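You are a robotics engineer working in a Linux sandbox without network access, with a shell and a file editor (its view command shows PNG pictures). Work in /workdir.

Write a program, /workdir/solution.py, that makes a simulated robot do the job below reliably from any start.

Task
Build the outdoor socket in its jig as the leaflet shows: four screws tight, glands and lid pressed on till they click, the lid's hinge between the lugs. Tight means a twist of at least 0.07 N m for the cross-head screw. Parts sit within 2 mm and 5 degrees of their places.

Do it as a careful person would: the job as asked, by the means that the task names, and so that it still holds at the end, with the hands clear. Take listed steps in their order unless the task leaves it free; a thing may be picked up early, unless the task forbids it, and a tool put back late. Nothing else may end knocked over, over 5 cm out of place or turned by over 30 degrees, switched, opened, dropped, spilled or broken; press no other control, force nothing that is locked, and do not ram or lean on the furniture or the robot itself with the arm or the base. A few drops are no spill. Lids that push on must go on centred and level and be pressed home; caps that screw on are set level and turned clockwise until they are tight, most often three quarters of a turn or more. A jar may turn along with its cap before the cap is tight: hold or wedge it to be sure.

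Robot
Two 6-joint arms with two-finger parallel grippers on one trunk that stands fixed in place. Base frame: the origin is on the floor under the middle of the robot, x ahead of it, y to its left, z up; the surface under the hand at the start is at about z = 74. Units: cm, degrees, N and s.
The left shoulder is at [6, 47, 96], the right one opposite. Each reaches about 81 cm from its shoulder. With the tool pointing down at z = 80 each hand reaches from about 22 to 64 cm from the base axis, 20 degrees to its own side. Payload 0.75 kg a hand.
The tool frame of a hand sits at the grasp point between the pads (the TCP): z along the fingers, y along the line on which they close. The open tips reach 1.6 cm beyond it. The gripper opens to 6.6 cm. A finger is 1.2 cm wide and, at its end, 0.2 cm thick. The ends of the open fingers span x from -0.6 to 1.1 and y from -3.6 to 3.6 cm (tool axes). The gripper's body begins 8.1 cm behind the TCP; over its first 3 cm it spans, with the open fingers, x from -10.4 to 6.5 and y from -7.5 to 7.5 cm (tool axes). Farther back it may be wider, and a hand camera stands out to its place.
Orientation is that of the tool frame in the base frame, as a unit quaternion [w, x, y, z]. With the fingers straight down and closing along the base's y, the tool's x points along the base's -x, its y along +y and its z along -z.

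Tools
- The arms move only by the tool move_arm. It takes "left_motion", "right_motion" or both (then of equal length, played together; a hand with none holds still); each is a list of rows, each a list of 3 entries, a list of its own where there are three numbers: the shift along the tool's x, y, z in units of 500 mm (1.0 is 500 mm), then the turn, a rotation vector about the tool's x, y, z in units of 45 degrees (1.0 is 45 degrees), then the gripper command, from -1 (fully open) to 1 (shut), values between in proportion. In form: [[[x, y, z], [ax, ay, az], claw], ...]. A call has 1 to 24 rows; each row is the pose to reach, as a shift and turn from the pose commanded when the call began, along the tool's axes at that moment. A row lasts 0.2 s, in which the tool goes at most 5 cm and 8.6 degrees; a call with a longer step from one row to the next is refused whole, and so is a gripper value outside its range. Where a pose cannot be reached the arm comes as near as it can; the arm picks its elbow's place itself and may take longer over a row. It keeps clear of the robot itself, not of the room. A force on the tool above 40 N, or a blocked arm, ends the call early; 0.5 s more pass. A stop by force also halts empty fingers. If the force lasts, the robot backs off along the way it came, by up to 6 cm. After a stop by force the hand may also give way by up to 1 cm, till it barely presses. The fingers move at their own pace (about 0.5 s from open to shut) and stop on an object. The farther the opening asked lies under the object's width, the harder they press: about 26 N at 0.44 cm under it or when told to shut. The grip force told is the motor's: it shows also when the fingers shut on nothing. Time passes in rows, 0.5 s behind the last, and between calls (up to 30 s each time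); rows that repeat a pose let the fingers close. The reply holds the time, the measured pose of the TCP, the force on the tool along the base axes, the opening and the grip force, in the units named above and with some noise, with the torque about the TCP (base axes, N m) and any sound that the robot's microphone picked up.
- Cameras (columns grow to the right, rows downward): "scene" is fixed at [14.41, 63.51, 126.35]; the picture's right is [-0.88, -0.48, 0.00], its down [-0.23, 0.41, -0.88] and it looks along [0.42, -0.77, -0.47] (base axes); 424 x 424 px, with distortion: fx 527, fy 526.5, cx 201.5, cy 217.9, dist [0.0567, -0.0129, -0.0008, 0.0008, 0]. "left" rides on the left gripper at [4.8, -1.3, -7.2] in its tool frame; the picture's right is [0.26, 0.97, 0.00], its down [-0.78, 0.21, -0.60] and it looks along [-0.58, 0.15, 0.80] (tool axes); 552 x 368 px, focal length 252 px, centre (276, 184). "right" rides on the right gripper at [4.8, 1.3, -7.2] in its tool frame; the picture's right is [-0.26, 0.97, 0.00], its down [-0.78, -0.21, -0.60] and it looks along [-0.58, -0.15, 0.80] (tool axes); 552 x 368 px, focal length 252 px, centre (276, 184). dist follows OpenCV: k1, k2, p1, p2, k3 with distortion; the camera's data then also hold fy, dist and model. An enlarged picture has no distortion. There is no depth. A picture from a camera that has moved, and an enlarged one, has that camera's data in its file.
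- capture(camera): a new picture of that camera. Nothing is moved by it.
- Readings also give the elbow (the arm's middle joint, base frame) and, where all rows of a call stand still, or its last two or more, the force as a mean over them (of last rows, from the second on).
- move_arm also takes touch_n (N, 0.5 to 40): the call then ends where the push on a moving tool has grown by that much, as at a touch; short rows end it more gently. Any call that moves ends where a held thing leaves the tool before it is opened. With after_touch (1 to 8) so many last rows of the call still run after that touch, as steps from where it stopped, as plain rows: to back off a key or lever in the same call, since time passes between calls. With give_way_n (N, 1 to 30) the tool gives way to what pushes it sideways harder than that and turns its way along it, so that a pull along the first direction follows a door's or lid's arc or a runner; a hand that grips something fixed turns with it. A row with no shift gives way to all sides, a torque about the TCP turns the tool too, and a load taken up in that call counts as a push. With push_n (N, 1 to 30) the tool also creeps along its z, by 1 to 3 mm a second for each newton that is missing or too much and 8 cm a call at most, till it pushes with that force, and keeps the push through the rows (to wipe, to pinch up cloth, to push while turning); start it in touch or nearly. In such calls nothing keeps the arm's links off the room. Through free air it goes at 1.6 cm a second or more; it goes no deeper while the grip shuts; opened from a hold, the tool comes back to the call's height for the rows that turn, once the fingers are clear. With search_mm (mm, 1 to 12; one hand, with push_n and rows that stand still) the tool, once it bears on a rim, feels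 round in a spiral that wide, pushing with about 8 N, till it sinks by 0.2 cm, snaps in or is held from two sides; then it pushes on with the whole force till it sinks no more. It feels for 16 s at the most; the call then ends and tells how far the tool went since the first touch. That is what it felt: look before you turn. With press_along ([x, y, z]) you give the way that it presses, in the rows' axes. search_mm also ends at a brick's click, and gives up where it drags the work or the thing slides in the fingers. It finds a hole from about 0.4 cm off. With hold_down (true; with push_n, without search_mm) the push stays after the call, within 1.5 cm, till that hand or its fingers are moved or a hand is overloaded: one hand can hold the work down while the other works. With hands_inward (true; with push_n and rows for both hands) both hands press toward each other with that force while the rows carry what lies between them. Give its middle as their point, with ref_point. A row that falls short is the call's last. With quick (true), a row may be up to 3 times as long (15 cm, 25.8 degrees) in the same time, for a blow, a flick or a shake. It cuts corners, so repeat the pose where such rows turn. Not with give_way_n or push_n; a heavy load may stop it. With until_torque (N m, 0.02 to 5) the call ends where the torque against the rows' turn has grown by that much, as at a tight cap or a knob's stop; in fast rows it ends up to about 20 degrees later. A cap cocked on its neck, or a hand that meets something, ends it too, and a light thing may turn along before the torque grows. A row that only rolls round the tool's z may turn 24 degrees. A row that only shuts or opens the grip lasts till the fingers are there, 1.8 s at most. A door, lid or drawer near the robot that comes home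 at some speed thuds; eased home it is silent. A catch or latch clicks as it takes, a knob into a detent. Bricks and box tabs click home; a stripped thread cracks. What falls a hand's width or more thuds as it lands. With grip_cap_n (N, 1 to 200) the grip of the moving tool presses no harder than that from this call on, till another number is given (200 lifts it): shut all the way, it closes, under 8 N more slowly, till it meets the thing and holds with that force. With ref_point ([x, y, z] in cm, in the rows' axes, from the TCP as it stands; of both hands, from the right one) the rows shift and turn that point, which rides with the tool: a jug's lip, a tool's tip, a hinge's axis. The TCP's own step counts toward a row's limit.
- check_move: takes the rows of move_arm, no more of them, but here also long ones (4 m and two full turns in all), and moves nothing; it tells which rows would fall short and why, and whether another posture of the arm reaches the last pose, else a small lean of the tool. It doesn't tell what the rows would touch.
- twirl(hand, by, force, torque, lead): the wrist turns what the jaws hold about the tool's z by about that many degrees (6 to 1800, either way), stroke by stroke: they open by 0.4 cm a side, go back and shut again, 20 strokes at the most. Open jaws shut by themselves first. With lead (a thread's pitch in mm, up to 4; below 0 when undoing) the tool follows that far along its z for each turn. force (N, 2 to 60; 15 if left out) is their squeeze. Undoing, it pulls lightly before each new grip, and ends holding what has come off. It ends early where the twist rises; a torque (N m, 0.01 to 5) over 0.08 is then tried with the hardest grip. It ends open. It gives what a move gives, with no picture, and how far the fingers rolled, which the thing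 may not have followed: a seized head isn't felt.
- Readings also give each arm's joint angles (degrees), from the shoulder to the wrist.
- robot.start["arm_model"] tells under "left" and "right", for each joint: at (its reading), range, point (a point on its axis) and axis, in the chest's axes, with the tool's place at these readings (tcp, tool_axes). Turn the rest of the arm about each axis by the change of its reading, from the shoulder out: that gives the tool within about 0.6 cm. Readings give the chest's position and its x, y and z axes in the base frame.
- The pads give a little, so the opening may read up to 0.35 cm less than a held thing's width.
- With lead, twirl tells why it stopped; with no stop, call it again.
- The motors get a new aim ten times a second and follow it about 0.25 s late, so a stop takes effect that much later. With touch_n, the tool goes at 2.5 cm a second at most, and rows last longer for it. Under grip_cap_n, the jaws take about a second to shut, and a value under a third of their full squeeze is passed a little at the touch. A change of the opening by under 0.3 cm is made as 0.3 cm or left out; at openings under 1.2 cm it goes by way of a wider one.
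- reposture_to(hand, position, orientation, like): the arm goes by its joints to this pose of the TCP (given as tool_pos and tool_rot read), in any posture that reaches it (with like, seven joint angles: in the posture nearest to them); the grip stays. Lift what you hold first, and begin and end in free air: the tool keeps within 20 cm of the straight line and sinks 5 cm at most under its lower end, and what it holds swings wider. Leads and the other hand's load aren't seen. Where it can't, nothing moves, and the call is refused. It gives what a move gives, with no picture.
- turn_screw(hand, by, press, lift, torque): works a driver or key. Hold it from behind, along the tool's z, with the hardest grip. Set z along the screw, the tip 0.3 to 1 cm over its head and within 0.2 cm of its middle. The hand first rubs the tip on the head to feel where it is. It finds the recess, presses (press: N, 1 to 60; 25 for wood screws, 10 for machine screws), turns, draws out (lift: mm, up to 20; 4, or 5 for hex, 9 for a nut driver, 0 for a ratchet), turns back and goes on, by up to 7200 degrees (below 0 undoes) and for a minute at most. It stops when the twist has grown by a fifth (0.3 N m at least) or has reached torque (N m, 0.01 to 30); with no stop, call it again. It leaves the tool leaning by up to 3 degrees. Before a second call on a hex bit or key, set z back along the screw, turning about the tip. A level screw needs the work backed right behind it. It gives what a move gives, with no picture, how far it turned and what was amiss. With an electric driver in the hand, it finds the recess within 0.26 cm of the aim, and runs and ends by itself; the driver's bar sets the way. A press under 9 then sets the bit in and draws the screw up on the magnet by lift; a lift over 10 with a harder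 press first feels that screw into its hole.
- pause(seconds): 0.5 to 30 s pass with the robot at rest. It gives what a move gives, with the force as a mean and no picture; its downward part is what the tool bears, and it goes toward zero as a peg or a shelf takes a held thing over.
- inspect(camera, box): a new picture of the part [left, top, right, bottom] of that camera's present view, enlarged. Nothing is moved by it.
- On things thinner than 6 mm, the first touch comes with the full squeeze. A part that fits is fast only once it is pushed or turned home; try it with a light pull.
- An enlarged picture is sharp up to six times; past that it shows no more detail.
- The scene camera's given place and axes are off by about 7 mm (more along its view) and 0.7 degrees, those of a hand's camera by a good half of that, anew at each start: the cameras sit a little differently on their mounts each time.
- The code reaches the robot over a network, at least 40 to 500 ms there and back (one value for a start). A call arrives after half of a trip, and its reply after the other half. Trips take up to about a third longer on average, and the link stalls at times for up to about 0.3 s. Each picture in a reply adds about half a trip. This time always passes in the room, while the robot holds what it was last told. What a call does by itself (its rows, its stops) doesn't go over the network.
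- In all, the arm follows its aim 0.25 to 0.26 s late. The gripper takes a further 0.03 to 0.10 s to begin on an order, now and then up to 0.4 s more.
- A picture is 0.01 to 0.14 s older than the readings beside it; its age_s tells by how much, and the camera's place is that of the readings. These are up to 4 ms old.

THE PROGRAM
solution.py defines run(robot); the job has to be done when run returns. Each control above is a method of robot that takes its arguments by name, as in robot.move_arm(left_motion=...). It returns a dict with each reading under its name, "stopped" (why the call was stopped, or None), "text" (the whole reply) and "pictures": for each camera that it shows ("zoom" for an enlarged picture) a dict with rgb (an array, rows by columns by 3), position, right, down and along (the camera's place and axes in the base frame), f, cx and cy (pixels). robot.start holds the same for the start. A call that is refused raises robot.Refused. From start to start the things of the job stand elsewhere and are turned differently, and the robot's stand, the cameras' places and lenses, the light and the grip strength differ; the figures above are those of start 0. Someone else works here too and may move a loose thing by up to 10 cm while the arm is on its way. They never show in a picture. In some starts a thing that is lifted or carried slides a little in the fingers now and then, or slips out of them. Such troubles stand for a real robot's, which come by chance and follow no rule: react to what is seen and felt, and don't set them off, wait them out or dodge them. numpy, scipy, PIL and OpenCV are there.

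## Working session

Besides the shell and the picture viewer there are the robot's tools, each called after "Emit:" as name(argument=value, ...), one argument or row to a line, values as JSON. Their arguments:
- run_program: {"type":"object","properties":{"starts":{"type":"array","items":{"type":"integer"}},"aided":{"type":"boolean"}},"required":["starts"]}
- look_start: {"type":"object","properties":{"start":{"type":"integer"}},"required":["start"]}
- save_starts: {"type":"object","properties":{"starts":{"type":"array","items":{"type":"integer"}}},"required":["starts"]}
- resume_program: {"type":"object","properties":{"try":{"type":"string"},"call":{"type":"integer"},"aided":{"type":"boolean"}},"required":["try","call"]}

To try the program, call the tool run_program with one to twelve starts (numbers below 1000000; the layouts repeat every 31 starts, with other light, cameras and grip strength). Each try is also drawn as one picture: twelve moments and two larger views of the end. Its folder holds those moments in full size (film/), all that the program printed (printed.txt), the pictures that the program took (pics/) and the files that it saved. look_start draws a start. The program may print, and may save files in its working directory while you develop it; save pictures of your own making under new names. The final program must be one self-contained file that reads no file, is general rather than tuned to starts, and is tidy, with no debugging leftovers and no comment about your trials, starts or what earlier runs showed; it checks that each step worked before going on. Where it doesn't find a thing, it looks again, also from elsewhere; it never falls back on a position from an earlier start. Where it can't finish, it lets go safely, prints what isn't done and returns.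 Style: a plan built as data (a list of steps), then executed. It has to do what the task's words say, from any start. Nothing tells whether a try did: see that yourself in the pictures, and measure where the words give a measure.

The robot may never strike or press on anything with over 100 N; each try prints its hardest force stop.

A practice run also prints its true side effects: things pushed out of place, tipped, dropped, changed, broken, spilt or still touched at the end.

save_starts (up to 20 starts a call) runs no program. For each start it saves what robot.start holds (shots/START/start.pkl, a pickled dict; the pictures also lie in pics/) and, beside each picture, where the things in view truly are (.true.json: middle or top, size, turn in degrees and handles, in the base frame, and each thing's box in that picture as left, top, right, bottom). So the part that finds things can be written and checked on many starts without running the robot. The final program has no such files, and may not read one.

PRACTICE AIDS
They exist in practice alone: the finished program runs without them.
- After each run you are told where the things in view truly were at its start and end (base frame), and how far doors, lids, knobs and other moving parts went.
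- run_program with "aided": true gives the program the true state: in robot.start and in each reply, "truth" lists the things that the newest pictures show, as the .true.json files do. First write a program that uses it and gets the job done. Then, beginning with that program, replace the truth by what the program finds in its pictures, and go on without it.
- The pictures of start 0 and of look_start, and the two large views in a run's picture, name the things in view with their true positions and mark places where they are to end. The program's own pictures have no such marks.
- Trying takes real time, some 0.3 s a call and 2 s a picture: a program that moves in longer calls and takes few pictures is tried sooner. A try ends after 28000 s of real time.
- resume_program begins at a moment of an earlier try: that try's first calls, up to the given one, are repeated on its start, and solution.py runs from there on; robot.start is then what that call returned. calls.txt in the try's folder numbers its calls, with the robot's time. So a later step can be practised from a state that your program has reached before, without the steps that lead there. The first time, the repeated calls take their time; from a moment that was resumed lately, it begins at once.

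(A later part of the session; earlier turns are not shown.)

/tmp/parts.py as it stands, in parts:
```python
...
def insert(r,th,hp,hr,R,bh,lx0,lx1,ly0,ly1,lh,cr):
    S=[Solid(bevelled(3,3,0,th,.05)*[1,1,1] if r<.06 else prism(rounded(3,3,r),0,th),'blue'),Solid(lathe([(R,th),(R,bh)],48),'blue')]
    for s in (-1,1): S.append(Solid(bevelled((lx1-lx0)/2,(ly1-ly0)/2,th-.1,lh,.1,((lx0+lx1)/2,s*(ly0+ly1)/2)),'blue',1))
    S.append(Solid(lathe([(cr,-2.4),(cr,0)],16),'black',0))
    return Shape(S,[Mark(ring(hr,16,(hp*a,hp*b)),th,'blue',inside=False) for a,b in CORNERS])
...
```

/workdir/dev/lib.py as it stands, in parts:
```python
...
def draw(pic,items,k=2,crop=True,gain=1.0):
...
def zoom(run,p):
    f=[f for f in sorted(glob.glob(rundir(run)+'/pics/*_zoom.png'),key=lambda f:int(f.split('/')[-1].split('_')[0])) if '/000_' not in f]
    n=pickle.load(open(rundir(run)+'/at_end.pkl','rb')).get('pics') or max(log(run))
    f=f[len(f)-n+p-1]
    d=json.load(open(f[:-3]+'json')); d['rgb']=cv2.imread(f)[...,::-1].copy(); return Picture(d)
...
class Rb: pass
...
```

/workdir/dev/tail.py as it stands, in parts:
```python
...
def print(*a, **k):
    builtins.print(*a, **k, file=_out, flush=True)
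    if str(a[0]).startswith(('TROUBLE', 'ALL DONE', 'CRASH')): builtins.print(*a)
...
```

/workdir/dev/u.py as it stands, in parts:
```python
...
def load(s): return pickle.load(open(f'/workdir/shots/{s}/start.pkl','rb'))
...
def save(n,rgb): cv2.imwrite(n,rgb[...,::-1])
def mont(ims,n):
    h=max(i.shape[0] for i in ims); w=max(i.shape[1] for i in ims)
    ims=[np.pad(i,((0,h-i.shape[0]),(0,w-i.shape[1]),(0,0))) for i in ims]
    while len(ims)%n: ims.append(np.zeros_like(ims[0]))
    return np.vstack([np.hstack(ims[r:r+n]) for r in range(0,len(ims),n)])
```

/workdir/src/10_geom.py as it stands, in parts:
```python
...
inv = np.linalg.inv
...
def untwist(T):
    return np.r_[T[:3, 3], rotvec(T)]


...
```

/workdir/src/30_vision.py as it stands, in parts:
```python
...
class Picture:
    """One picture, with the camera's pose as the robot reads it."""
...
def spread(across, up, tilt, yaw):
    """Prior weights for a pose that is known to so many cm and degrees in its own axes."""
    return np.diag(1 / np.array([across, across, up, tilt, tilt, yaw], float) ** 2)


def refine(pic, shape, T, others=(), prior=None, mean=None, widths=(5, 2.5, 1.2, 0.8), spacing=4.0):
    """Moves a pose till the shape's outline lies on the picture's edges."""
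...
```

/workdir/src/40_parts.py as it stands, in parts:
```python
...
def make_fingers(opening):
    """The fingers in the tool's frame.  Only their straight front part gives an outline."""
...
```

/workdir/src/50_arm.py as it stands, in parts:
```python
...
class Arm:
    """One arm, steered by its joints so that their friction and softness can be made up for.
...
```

```bash
cd /workdir && cut -c1-170 runs/049_start26/dev.txt | sed -n 1,75p
```

```text
MARK s0 call 0 clock 0
STEP 0 find the jig, the parts and the driver
  [6 p2] r sees stand 0.76 n489 reach 1.0 d [ 0.02 -0.14 -0.29] [-1.4  1.9  0.3]
  [7 p3] r sees electric driver 0.78 n479 reach 1.0 d [-0.59  0.15  0.12] [0.4 1.  0.7]
  [8 p4] r sees box 0.93 n947 reach 1.0 d [-0.07 -0.74  0.54] [-3.4 -2.4 -0.1]
  [9 p5] r sees insert 0.91 n640 reach 1.0 d [-0.31 -0.16  0.56] [-0.5  1.6 -0.1]
  [10 p6] r sees gasket 0.25 n441 reach 1.0 d [ 0.78 -0.41 -1.23] [-0.7  0.4 -1.2]
  [14 p8] r sees gasket 0.21 n581 reach 1.0 d [-0.78 -0.86  3.84] [ 0.1 -1.   9.7]
  [18 p10] l sees jig 0.27 n1052 reach 1.0 d [-3.98  2.25  4.53] [-6.9 -2.8 -0.8]
  [19 p11] l sees lid 0.86 n192 reach 1.0 d [ 0.06  0.13 -0.24] [ 3.7  3.4 -2.1]
  [20 p12] l sees gasket 0.96 n598 reach 1.0 d [-0.04  0.05 -0.  ] [1.  0.3 0. ]
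  [21 p13] l sees terminal strip 0.94 n279 reach 1.0 d [-1.94  0.39  2.78] [-0.4  5.1  1.3]
  [28 p16] r sees jig 0.73 n901 reach 1.0 d [ 0.   -0.02 -0.04] [ 0.  -0.1  0. ]
CPU 12
MARK s1 call 28 clock 40.4
STEP 1 set the box into the jig
[28] plan ('box', 'right', 22, array([0. , 0.8, 3.9]), 'F', array([49.9 , -4.73]), 0, array([ 0.  ,  0.37, -0.93]), True)
[29] jaws (6.6, 6.59)
  [35 p17] r sees box 0.94 n485 reach 3.3 d [ 1.04 -1.4   0.15] [-0.8 -4.2 -0.6]
  [37 p18] r sees box 0.89 n831 reach 0.4 d [-0.02  0.01 -0.04] [ 0.2  0.1 -0. ]
[38] settle (array([ 0.11, -0.05,  0.02]), array([0.18, 0.04, 0.21]))
[39] jaws (0, 0.0)
[40] jaws (6.6, 6.59)
[41] pick (False, 6.59, None)
[41] plan ('box', 'right', 15, array([0. , 0.8, 3.9]), 'F', array([49.9 , -4.73]), 0, array([ 0.  ,  0.26, -0.97]), True)
[42] jaws (6.6, 6.59)
  [45 p19] r sees box 0.86 n671 reach 1.7 d [0.01 0.17 0.08] [-0.2 -0.1  0.4]
  [47 p20] r sees box 0.86 n851 reach 0.4 d [0.02 0.01 0.02] [ 0.1 -0.1  0. ]
[52] settle (array([-0.08,  0.03, -0.06]), array([ 0.14, -0.03, -0.14]))
[53] jaws (0, 0.0)
[54] jaws (6.6, 6.59)
[55] pick (False, 6.59, None)
[55] plan ('box', 'right', 22, array([-0. ,  0.8,  3.9]), 'n', array([49.9 , -4.73]), 0, array([-0.  ,  0.37, -0.93]), True)
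[56] jaws (6.6, 6.59)
  [60 p21] r sees box 0.95 n545 reach 3.1 d [-2.03  0.22 -0.25] [-0.9  4.7  1.1]
  [62 p22] r sees box 0.90 n921 reach 0.6 d [0.07 0.08 0.12] [ 0.3 -0.3  0. ]
[64] settle (array([ 0.07,  0.03, -0.01]), array([0.13, 0.33, 0.04]))
[65] jaws (0, 0.0)
[66] jaws (6.6, 6.59)
[67] pick (False, 6.59, None)
[67] plan ('box', 'right', 29, array([-0. ,  0.8,  3.9]), 'n', array([49.9 , -4.73]), 0, array([ 0.  ,  0.48, -0.87]), True)
[68] jaws (6.6, 6.59)
  [71 p23] r sees box 0.92 n781 reach 1.9 d [ 1.05 -2.09 -0.12] [ 0.  -0.1 -2.5]
  [73 p24] r sees box 0.87 n880 reach 0.4 d [ 0.07  0.06 -0.05] [-0.1 -0.  -0.1]
[78] settle (array([ 0.02, -0.04, -0.06]), array([0.07, 0.02, 0.01]))
[80] jaws (0, 0.18)
[81] jaws (6.6, 6.59)
[82] pick (False, 6.59, None)
[82] plan ('box', 'right', 22, array([-0.8,  0. ,  3.9]), 'F', array([49.9 , -4.73]), -180, array([ 0.37,  0.  , -0.93]), True)
[83] jaws (6.6, 6.59)
  [87 p25] r sees box 0.94 n420 reach 3.3 d [ 3.32 -0.91  0.77] [ 2.3 -2.  -3.5]
[87] pick (False, 6.59, None)
[87] plan ('box', 'right', 22, array([-0.8,  0. ,  3.9]), 'F', array([49.9 , -4.73]), -180, array([ 0.37, -0.  , -0.93]), True)
[88] jaws (6.6, 6.59)
  [91 p26] r sees box 0.90 n715 reach 1.4 d [ 0.06 -0.02  0.07] [ 0.1 -0.2 -0.1]
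  [93 p27] r sees box 0.89 n867 reach 0.3 d [-0.04 -0.04 -0.01] [-0.1  0.2  0. ]
[95] settle (array([-0.07, -0.1 , -0.09]), array([-0.38,  0.06,  0.33]))
[96] jaws (0, 0.0)
[97] jaws (6.6, 6.58)
[98] pick (False, 6.58, None)
[98] plan ('box', 'right', 22, array([-0.8,  0. ,  3.9]), 'n', array([49.9 , -4.73]), -180, array([ 0.37,  0.  , -0.93]), True)
[99] jaws (6.6, 6.58)
  [103 p28] r sees box 0.66 n456 reach 2.5 d [-2.91 -2.06 -0.66] [ 0.4  0.  -0. ]
[103] pick (False, 6.58, None)
[103] plan ('box', 'right', 15, array([-0.8,  0. ,  3.9]), 'F', array([49.9 , -4.73]), -180, array([ 0.26, -0.  , -0.97]), True)
[104] jaws (6.6, 6.58)
  [108 p29] r sees box 0.94 n517 reach 3.3 d [0.86 1.15 0.57] [-0.3 -0.1 -0.5]
  [110 p30] r sees box 0.90 n824 reach 0.7 d [-0.1   0.01  0.  ] [0.1 0.2 0.2]
[112] settle (array([-0.1 ,  0.01, -0.01]), array([ 0.16, -0.05, -0.06]))
[113] jaws (0, 0.0)
[115] jaws (6.6, 5.01)
[116] pick (False, 5.01, None)
TROUBLE in 1 set the box into the jig : could not get hold of the box
[116] plan ('box', 'right', 22, array([0. , 0.8, 3.9]), 'F', array([49.9 , -4.73]), 0, array([ 0.  ,  0.37, -0.93]), True)
[117] jaws (6.6, 5.01)
```

View /workdir/runs/049_start26/film.png

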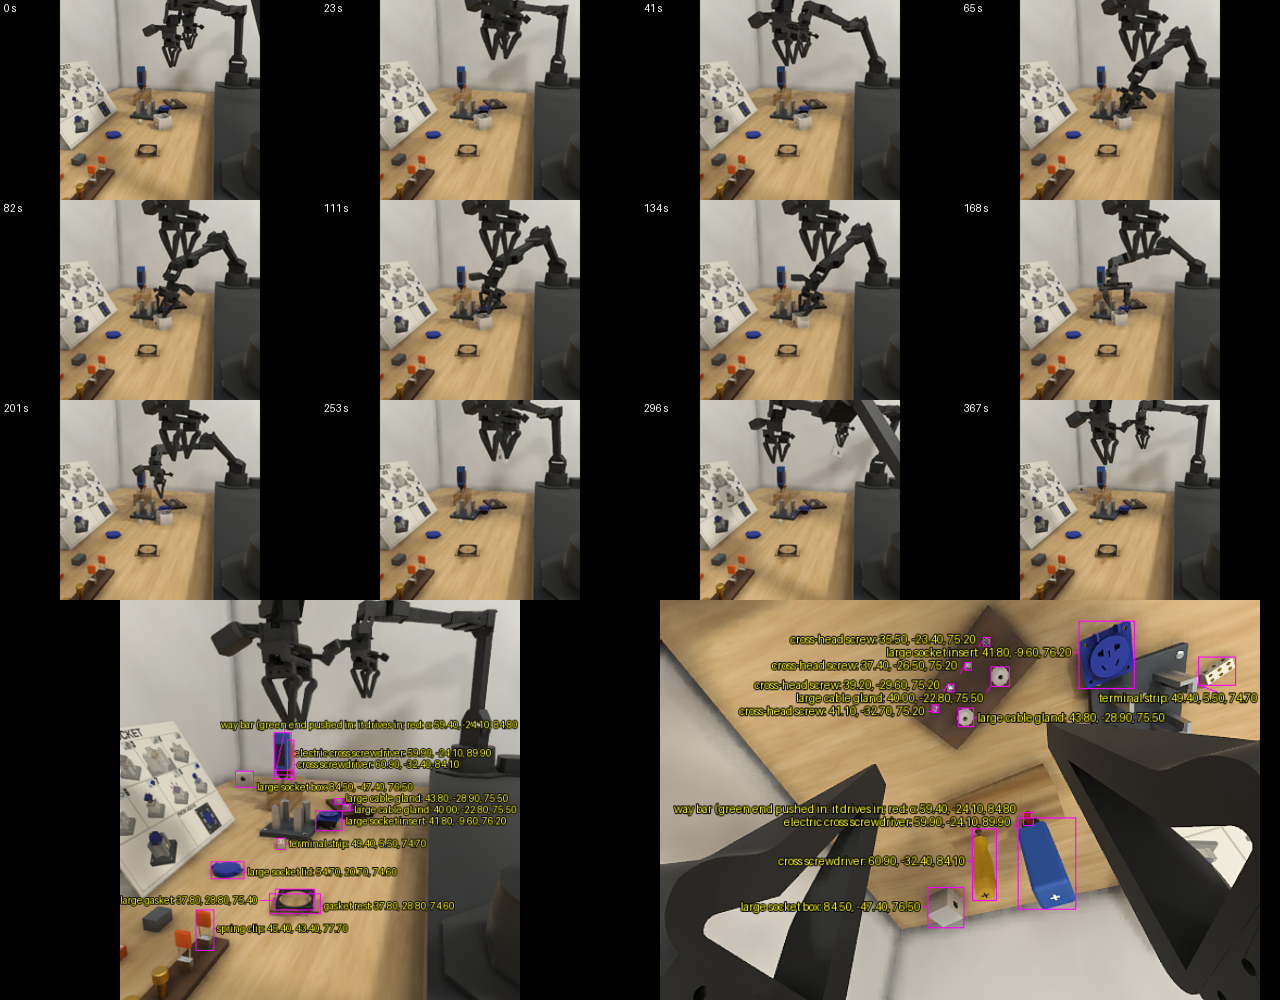

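```bash
cd /workdir && export OMP_NUM_THREADS=1 OPENBLAS_NUM_THREADS=1 && python3 - <<'EOF'
import sys; sys.path.insert(0,'/workdir/dev')
from lib import *
ims=[]
for s in range(31):
  st=load(s); out='%2d'%s
  for side in ('left','right'):
    r=Rb(); r.start=st; arm=Arm(r,side); pic=Picture(st['pictures'][side]); cam=inv(arm.reading)@pic.T
    fit=refine(pic, make_fingers(arm.width), inv(cam), prior=spread(0.6, 1.0, 0.8, 1.0), widths=(12, 8, 4, 2, 1, 0.8), spacing=2)
    out+='  %.2f n%d %s'%(fit.score,fit.count,np.array2string(untwist(inv(cam)@inv(fit.T)),precision=2))
    if s==26: ims.append(draw(pic,[(make_fingers(arm.width),fit.T)],1,False))
  print(out)
ims+= [zoom('049_start26',18).rgb]
save('/tmp/a.png',mont(ims,3))
EOF
```

```text
 0  0.95 n270 [-0.15  0.08  0.98 -0.08 -0.04  0.15]  0.78 n248 [-0.07  0.29  0.55 -0.15 -0.05  0.07]
 1  0.95 n235 [ 0.   -0.09  0.   -0.06 -0.28  0.05]  0.94 n198 [-0.02  0.07 -1.86 -0.2  -0.23  0.04]
 2  0.92 n252 [-0.06 -0.13  0.4   0.07  0.39 -0.33]  0.83 n247 [ 0.01 -0.    0.42 -0.11  0.3  -0.13]
 3  0.92 n204 [ 0.19 -0.11 -1.39  0.13  0.46  0.25]  0.87 n233 [ 0.52  0.    0.14  0.06 -0.1  -0.04]
 4  0.78 n240 [-0.18  0.28  0.4  -0.02  0.18 -0.09]  0.87 n222 [ 0.53 -0.43 -0.54 -0.1  -0.02 -0.5 ]
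 5  0.86 n240 [ 0.08  0.07  0.28 -0.6   0.36 -0.35]  0.95 n242 [-0.07 -0.65 -0.25 -0.08 -0.2   0.25]
 6  0.88 n233 [-0.12 -0.23 -0.19 -0.09 -0.26 -0.29]  0.95 n258 [-0.42 -0.19  0.36 -0.2  -0.12  0.12]
 7  0.93 n237 [-0.26 -0.5  -0.27  0.13  0.22  0.01]  0.93 n224 [ 0.2   0.08 -0.18 -0.07 -0.12  0.07]
 8  1.00 n238 [ 0.05  0.02  0.14 -0.25  0.35  0.57]  1.00 n224 [ 0.16  0.08 -0.25  0.26 -0.01 -0.07]
 9  0.90 n198 [-0.31  0.36 -0.66 -0.13  0.32 -0.13]  0.81 n194 [ 0.06  0.22 -1.32 -0.36 -0.05 -0.07]
10  0.92 n210 [-0.01  0.09 -0.52  0.24  0.27  0.16]  0.85 n244 [ 0.   -0.34  0.06 -0.01 -0.16 -0.08]
11  0.97 n222 [-0.17  0.33  0.01 -0.05 -0.01 -0.29]  0.69 n206 [ 1.2   0.22 -0.06  1.96 -4.72  5.3 ]
12  0.83 n252 [-0.02 -0.54  0.1  -0.22  0.45 -0.12]  0.95 n251 [ 0.46 -0.24  0.39  0.13  0.16  0.6 ]
13  0.67 n233 [-0.13  0.34  0.3   0.16  1.68 -0.55]  0.94 n209 [ 0.01  0.25 -0.49 -0.14  0.13  0.13]
14  0.88 n236 [ 0.3  -0.11 -0.12 -0.03  0.28  0.28]  0.96 n209 [ 0.08  0.2  -0.53  0.07 -0.06  0.48]
15  0.93 n204 [ 0.08  0.4  -0.56 -0.    0.37  0.05]  0.92 n234 [-0.1  -0.31 -0.26  0.27 -0.05  0.2 ]
16  0.93 n236 [ 0.17 -0.26 -0.17 -0.12  0.65 -0.38]  0.78 n210 [ 0.28  0.02 -0.65  0.26 -0.21  0.15]
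17  0.93 n229 [-0.6   0.32  0.31 -0.37 -0.32 -0.07]  0.96 n225 [ 0.14  0.21 -0.    0.18 -0.33  0.15]
18  0.83 n239 [-0.21 -0.26  0.02 -0.42 -0.27 -0.08]  0.86 n230 [ 0.27 -0.02 -0.08 -0.26 -0.18  0.02]
19  0.92 n227 [ 0.55 -0.14 -0.43  0.24  0.11 -0.02]  0.80 n255 [-0.47 -0.08  0.39 -0.27  0.25  0.02]
20  0.93 n262 [ 0.34 -0.51  0.27  0.02 -0.04 -0.01]  0.90 n220 [ 0.39 -0.02 -0.18  0.2  -0.25 -0.04]
21  0.84 n233 [0.19 0.21 0.2  0.19 0.67 0.1 ]  0.92 n229 [ 0.02 -0.02 -0.15 -0.22 -0.28 -0.18]
22  0.86 n218 [ 0.09  0.16 -0.26 -0.13  0.08  0.36]  0.88 n192 [ 0.17  0.63 -0.83  0.05 -0.1  -0.08]
23  0.89 n235 [-0.37 -0.12  0.04 -0.22  0.12  0.  ]  0.87 n251 [-0.44  0.02  0.3   0.01 -0.25 -0.34]
24  0.81 n265 [-0.11 -0.31  0.58 -0.53 -0.07  0.17]  0.90 n219 [ 0.62 -0.02 -0.23  0.07 -0.01  0.16]
25  0.79 n245 [ 0.15 -0.15  0.17  0.04 -0.01  0.13]  0.92 n225 [-0.02 -0.29 -0.45 -0.05 -0.09  0.1 ]
26  0.61 n209 [-0.44  0.64 -0.15  1.68  2.74 -3.04]  0.61 n146 [ 0.64  1.02 -2.03  1.82 -2.11  3.62]
27  0.85 n236 [-0.08  0.01  0.11  0.26  0.2   0.51]  0.82 n254 [-0.3  -0.15  0.24  0.18 -0.17 -0.2 ]
28  0.91 n199 [-0.07  0.56 -0.58  0.13  0.05  0.03]  0.99 n249 [-0.49 -0.12  0.15 -0.31 -0.06 -0.16]
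29  0.86 n249 [ 0.19 -0.2   0.22 -0.02  0.3   0.18]  0.79 n237 [ 0.04 -0.03  0.05  0.4  -0.68  0.52]
30  0.93 n270 [ 0.49 -0.1   0.63 -0.14  0.32  0.36]  0.83 n257 [-0.17 -0.13  0.42 -0.06 -0.25  0.06]
```

View /tmp/a.png

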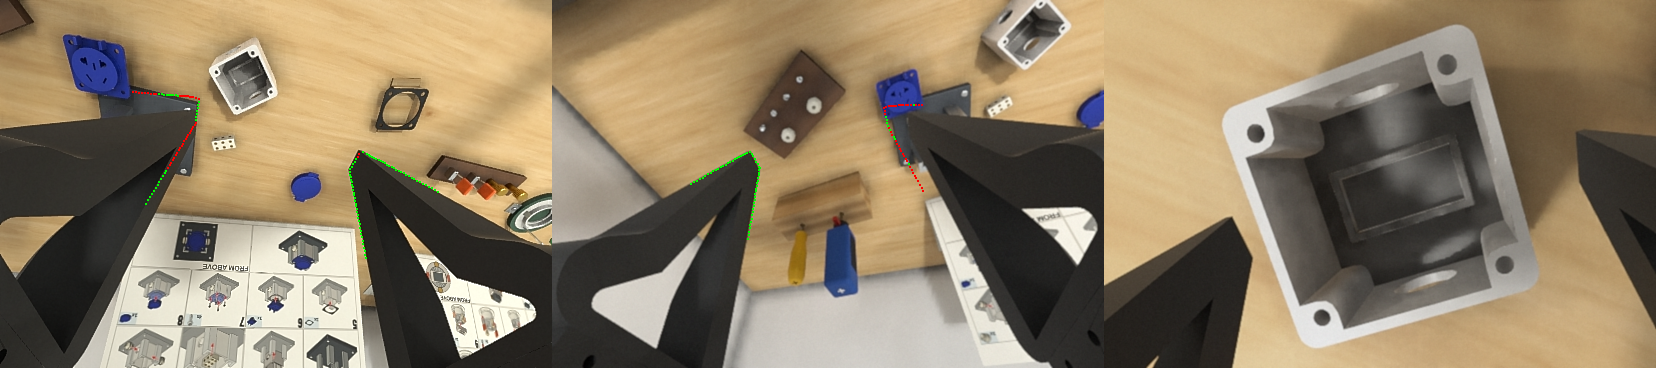

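```bash
cd /workdir && awk '/STEP 3/,0' runs/049_start1/dev.txt | cut -c1-150 | head -70
```

```text
STEP 3 press in the right gland
[197] plan ('right gland', 'right', 37, array([ 0.13, -0.  ,  0.84]), 'F', array([50.75, -8.07]), -75, array([ 0.16,  0.8 , -0.58]), True)
[198] jaws (3.0, 2.99)
  [202 p61] r sees stand 0.75 n392 reach 3.4 d [0.34 0.4  0.21] [-0.5 -0.8  0.5]
  [203 p62] r sees right gland 0.94 n332 reach 0.5 d [-0.11  0.01  0.33] [ 0.3 -0.2  0.1]
  [205 p63] r sees right gland 0.94 n377 reach 0.5 d [ 0.01 -0.02  0.01] [ 0.1  0.4 -0. ]
[207] settle (array([ 0.04, -0.07,  0.08]), array([-0.37, -0.01, -0.08]))
[208] jaws (0, 0.0)
[209] jaws (3.0, 2.99)
[210] pick (False, 2.99, None)
[210] plan ('right gland', 'right', 44, array([-0.11,  0.06,  0.72]), 'n', array([50.75, -8.07]), 120, array([-0.  ,  0.72, -0.69]), True)
[211] jaws (3.0, 2.99)
  [214 p64] r sees stand 0.76 n447 reach 3.5 d [ 0.08 -0.08 -0.39] [0.7 0.1 0.7]
  [215 p65] r sees right gland 0.88 n239 reach 0.5 d [ 0.11 -0.17  0.15] [ 0.6  0.4 -0.3]
  [217 p66] r sees right gland 0.87 n174 reach 0.4 d [-0.05  0.13 -0.06] [-0.3  0.1  0. ]
[221] settle (array([ 0.07, -0.02,  0.05]), array([-0.28, -0.25, -0.03]))
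[223] jaws (0, 2.12)
  [225 p67] r sees right gland 0.70 n289 reach 0.3 d [-0.07  0.07 -0.08] [4.  3.  0.3]
[225] pick (True, 2.12, array([-0.15,  0.07, -0.14,  2.44,  4.85,  0.35]))
  [229 p68] r sees jig 0.66 n738 reach 2.5 d [-0.6   0.25 -0.38] [-2.  -0.2  1.3]
  [231] STOPPED stopped in row 6 (right hand): the held thing left the tool; the commanded pose is now the measured one
TROUBLE in 3 press in the right gland : the right gland slipped out of the fingers
  [236 p70] r sees jig 0.78 n319 reach 3.8 d [ 0.81 -0.21 -0.29] [ 1.4  2.7 -1. ]
  [237 p71] r sees right gland 0.19 n153 reach 1.0 d [-3.79 -2.47  3.62] [ 0.5 -0.1  3.4]
  [241 p73] r sees jig 0.70 n1181 reach 3.0 d [-0.23 -0.07 -0.23] [-0.5 -2.5 -0.4]
  [245 p75] l sees jig 0.81 n346 reach 3.8 d [-0.46  0.11 -0.23] [0.5 2.2 0.1]
  [246 p76] l sees right gland 0.26 n120 reach 1.0 d [-2.26 -0.58  2.48] [0.1 0.2 3.3]
  [247 p77] l sees right gland 0.16 n106 reach 1.0 d [ 0.18  0.28 -0.34] [-0.   0.3 -4.5]
  [251 p79] l sees jig 0.72 n789 reach 2.4 d [-0.01  0.16 -0.41] [ 0.2 -1.3 -0.4]
  [252 p80] l sees right gland 0.23 n127 reach 1.0 d [-6.42 -0.29  8.77] [-0.2  0.1 -2.7]
  [256 p82] r sees jig 0.79 n1016 reach 3.2 d [ 0.26 -0.02  0.06] [ 0.2 -0.5 -0.1]
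  [257 p83] r sees right gland 0.44 n180 reach 1.0 d [ 0.35 -0.19 -0.82] [ 1.2 -1.3 -4.4]
  [258 p84] r sees right gland 0.22 n161 reach 1.0 d [-0.73  0.22  0.58] [ 0.3 -0.5  3.9]
  [264 p86] l sees jig 0.77 n1254 reach 3.1 d [-0.07 -0.04  0.09] [-0.1 -0.2  0.4]
  [265 p87] l sees right gland 0.60 n107 reach 1.0 d [-0.45  0.95  1.24] [ 0.8 -1.1 -3.2]
  [266 p88] l sees right gland 0.19 n172 reach 1.0 d [ 0.9   1.49 -1.85] [-0.5 -1.3  2.4]
  [270 p90] r sees jig 0.00 n0 reach 3.2 d [-0. -0.  0.] [ 0. -0. -0.]
  [271 p91] r sees right gland 0.25 n133 reach 1.0 d [-0.19  1.09  0.11] [0.9 0.2 1. ]
  [272 p92] r sees right gland 0.28 n131 reach 1.0 d [0.21 0.29 0.15] [ 3.4  3.1 -3. ]
  [276 p94] l sees jig 0.00 n0 reach 4.1 d [ 0. -0.  0.] [-0.  0. -0.]
  [282 p96] l sees jig 0.75 n903 reach 1.9 d [-0.07 -0.26  0.08] [-0.4  0.1 -0.2]
  [283 p97] l sees right gland 0.37 n87 reach 1.0 d [ 2.15  1.09 -2.17] [-0.3  0.1 -2.4]
  [289 p99] r sees jig 0.76 n885 reach 1.7 d [0.24 0.   0.03] [-0.2 -0.4  0.2]
  [290 p100] r sees right gland 0.46 n171 reach 1.0 d [ 0.87 -0.19 -1.24] [ 3.1  0.6 -2.7]
  [291 p101] r sees right gland 0.20 n68 reach 1.0 d [ 3.82  5.91 -3.72] [ 0.8 -0.7 -3.1]
  [295 p103] r sees jig 0.69 n1050 reach 3.7 d [-0.36  0.02 -0.16] [-0.1  0.6  0.2]
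TROUBLE in 3 press in the right gland : could not find the right gland
  [302 p106] r sees jig 0.80 n288 reach 2.9 d [ 0.21  0.11 -0.32] [0.9 3.6 0.3]
  [303 p107] r sees right gland 0.21 n153 reach 1.0 d [-1.42 -1.67  1.33] [-0.3 -0.7 -1.5]
  [307 p109] r sees jig 0.71 n1216 reach 2.8 d [-0.13 -0.03 -0.23] [-0.8 -3.4 -0.4]
  [311 p111] l sees jig 0.78 n389 reach 1.8 d [ 0.09  0.16 -0.12] [0.2 1.3 0.2]
  [312 p112] l sees right gland 0.25 n120 reach 1.0 d [-3.04 -0.73  3.34] [ 0.2  0.1 -2.6]
  [316 p114] l sees jig 0.72 n725 reach 2.6 d [ 0.03  0.14 -0.39] [ 0.4 -1.2 -0.4]
  [320 p116] r sees jig 0.80 n1007 reach 3.2 d [ 0.2  -0.11  0.07] [ 0.1 -0.4 -0.2]
  [321 p117] r sees right gland 0.44 n182 reach 1.0 d [ 0.3  -0.19 -0.87] [ 2.5 -0.4  4.5]
  [322 p118] r sees right gland 0.21 n165 reach 1.0 d [-0.08  0.04 -0.09] [ 0.3 -0.2 -1.2]
  [328 p120] l sees jig 0.77 n1255 reach 3.1 d [-0.13 -0.05  0.1 ] [-0.2 -0.2  0.4]
  [329 p121] l sees right gland 0.62 n110 reach 1.0 d [-0.19  0.49  0.63] [0.3 0.3 1. ]
[329] plan ('right gland', 'right', 37, array([0.1 , 0.08, 0.84]), 'F', array([50.75, -8.07]), -113, array([ 0.16,  0.8 , -0.58]), True)
[330] jaws (3.0, 2.99)
  [334 p122] r sees right gland 0.55 n183 reach 3.3 d [-0.48  0.48  1.38] [11.9  0.3 -2.8]
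[334] pick (False, 2.99, None)
  [341 p124] r sees jig 0.71 n321 reach 2.2 d [-0.27 -0.15  0.7 ] [-1.3  2.3 -0.2]
  [345 p126] r sees jig 0.68 n797 reach 2.6 d [ 0.1   0.25 -0.68] [ 1.1 -1.7  0.1]
  [349 p128] l sees jig 0.80 n378 reach 2.4 d [ 0.18 -0.55 -0.91] [-0.8  1.2  0.2]
  [350 p129] l sees right gland 0.49 n45 reach 1.0 d [ 1.27  0.72 -2.31] [ 1.3 -0.5 -0.8]
  [351 p130] l sees right gland 0.32 n114 reach 1.0 d [ 1.58  2.36 -2.3 ] [-0.9 -0.3  0.9]
  [355 p132] l sees jig 0.73 n717 reach 2.8 d [ 0.02  0.14 -0.4 ] [ 0.1 -1.5 -0.5]
  [356 p133] l sees right gland 0.25 n89 reach 1.0 d [ 0.4  -0.91 -0.2 ] [ 0.2 -0.3  8.9]
  [360 p135] r sees jig 0.80 n996 reach 3.2 d [ 0.24 -0.01  0.08] [ 0.2 -0.6  0.1]
```

```bash
cd /workdir; wc -l src/*.py dev/*.py | tail -80
```

```text
    99 src/10_geom.py
   144 src/20_shape.py
   219 src/30_vision.py
   123 src/40_parts.py
   254 src/50_arm.py
   265 src/60_cell.py
   220 src/70_eyes.py
   179 src/80_hands.py
    56 src/83_driver.py
   210 src/85_job.py
    18 src/88_plan.py
    80 dev/base0.py
    10 dev/e1.py
    20 dev/e10.py
    18 dev/e11.py
    27 dev/e12.py
    13 dev/e13.py
    12 dev/e14.py
    25 dev/e15.py
    12 dev/e16.py
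    15 dev/e17.py
     2 dev/e18.py
    26 dev/e2.py
    16 dev/e3.py
     4 dev/e4.py
    13 dev/e5.py
    11 dev/e6.py
    14 dev/e7.py
    23 dev/e8.py
    14 dev/e9.py
     3 dev/ed.py
    11 dev/full.py
    98 dev/lib.py
    15 dev/m.py
     8 dev/mk.py
    21 dev/t_find.py
    27 dev/t_plan.py
    12 dev/t_why.py
   100 dev/tail.py
    26 dev/u.py
    17 dev/v.py
  2480 total
```

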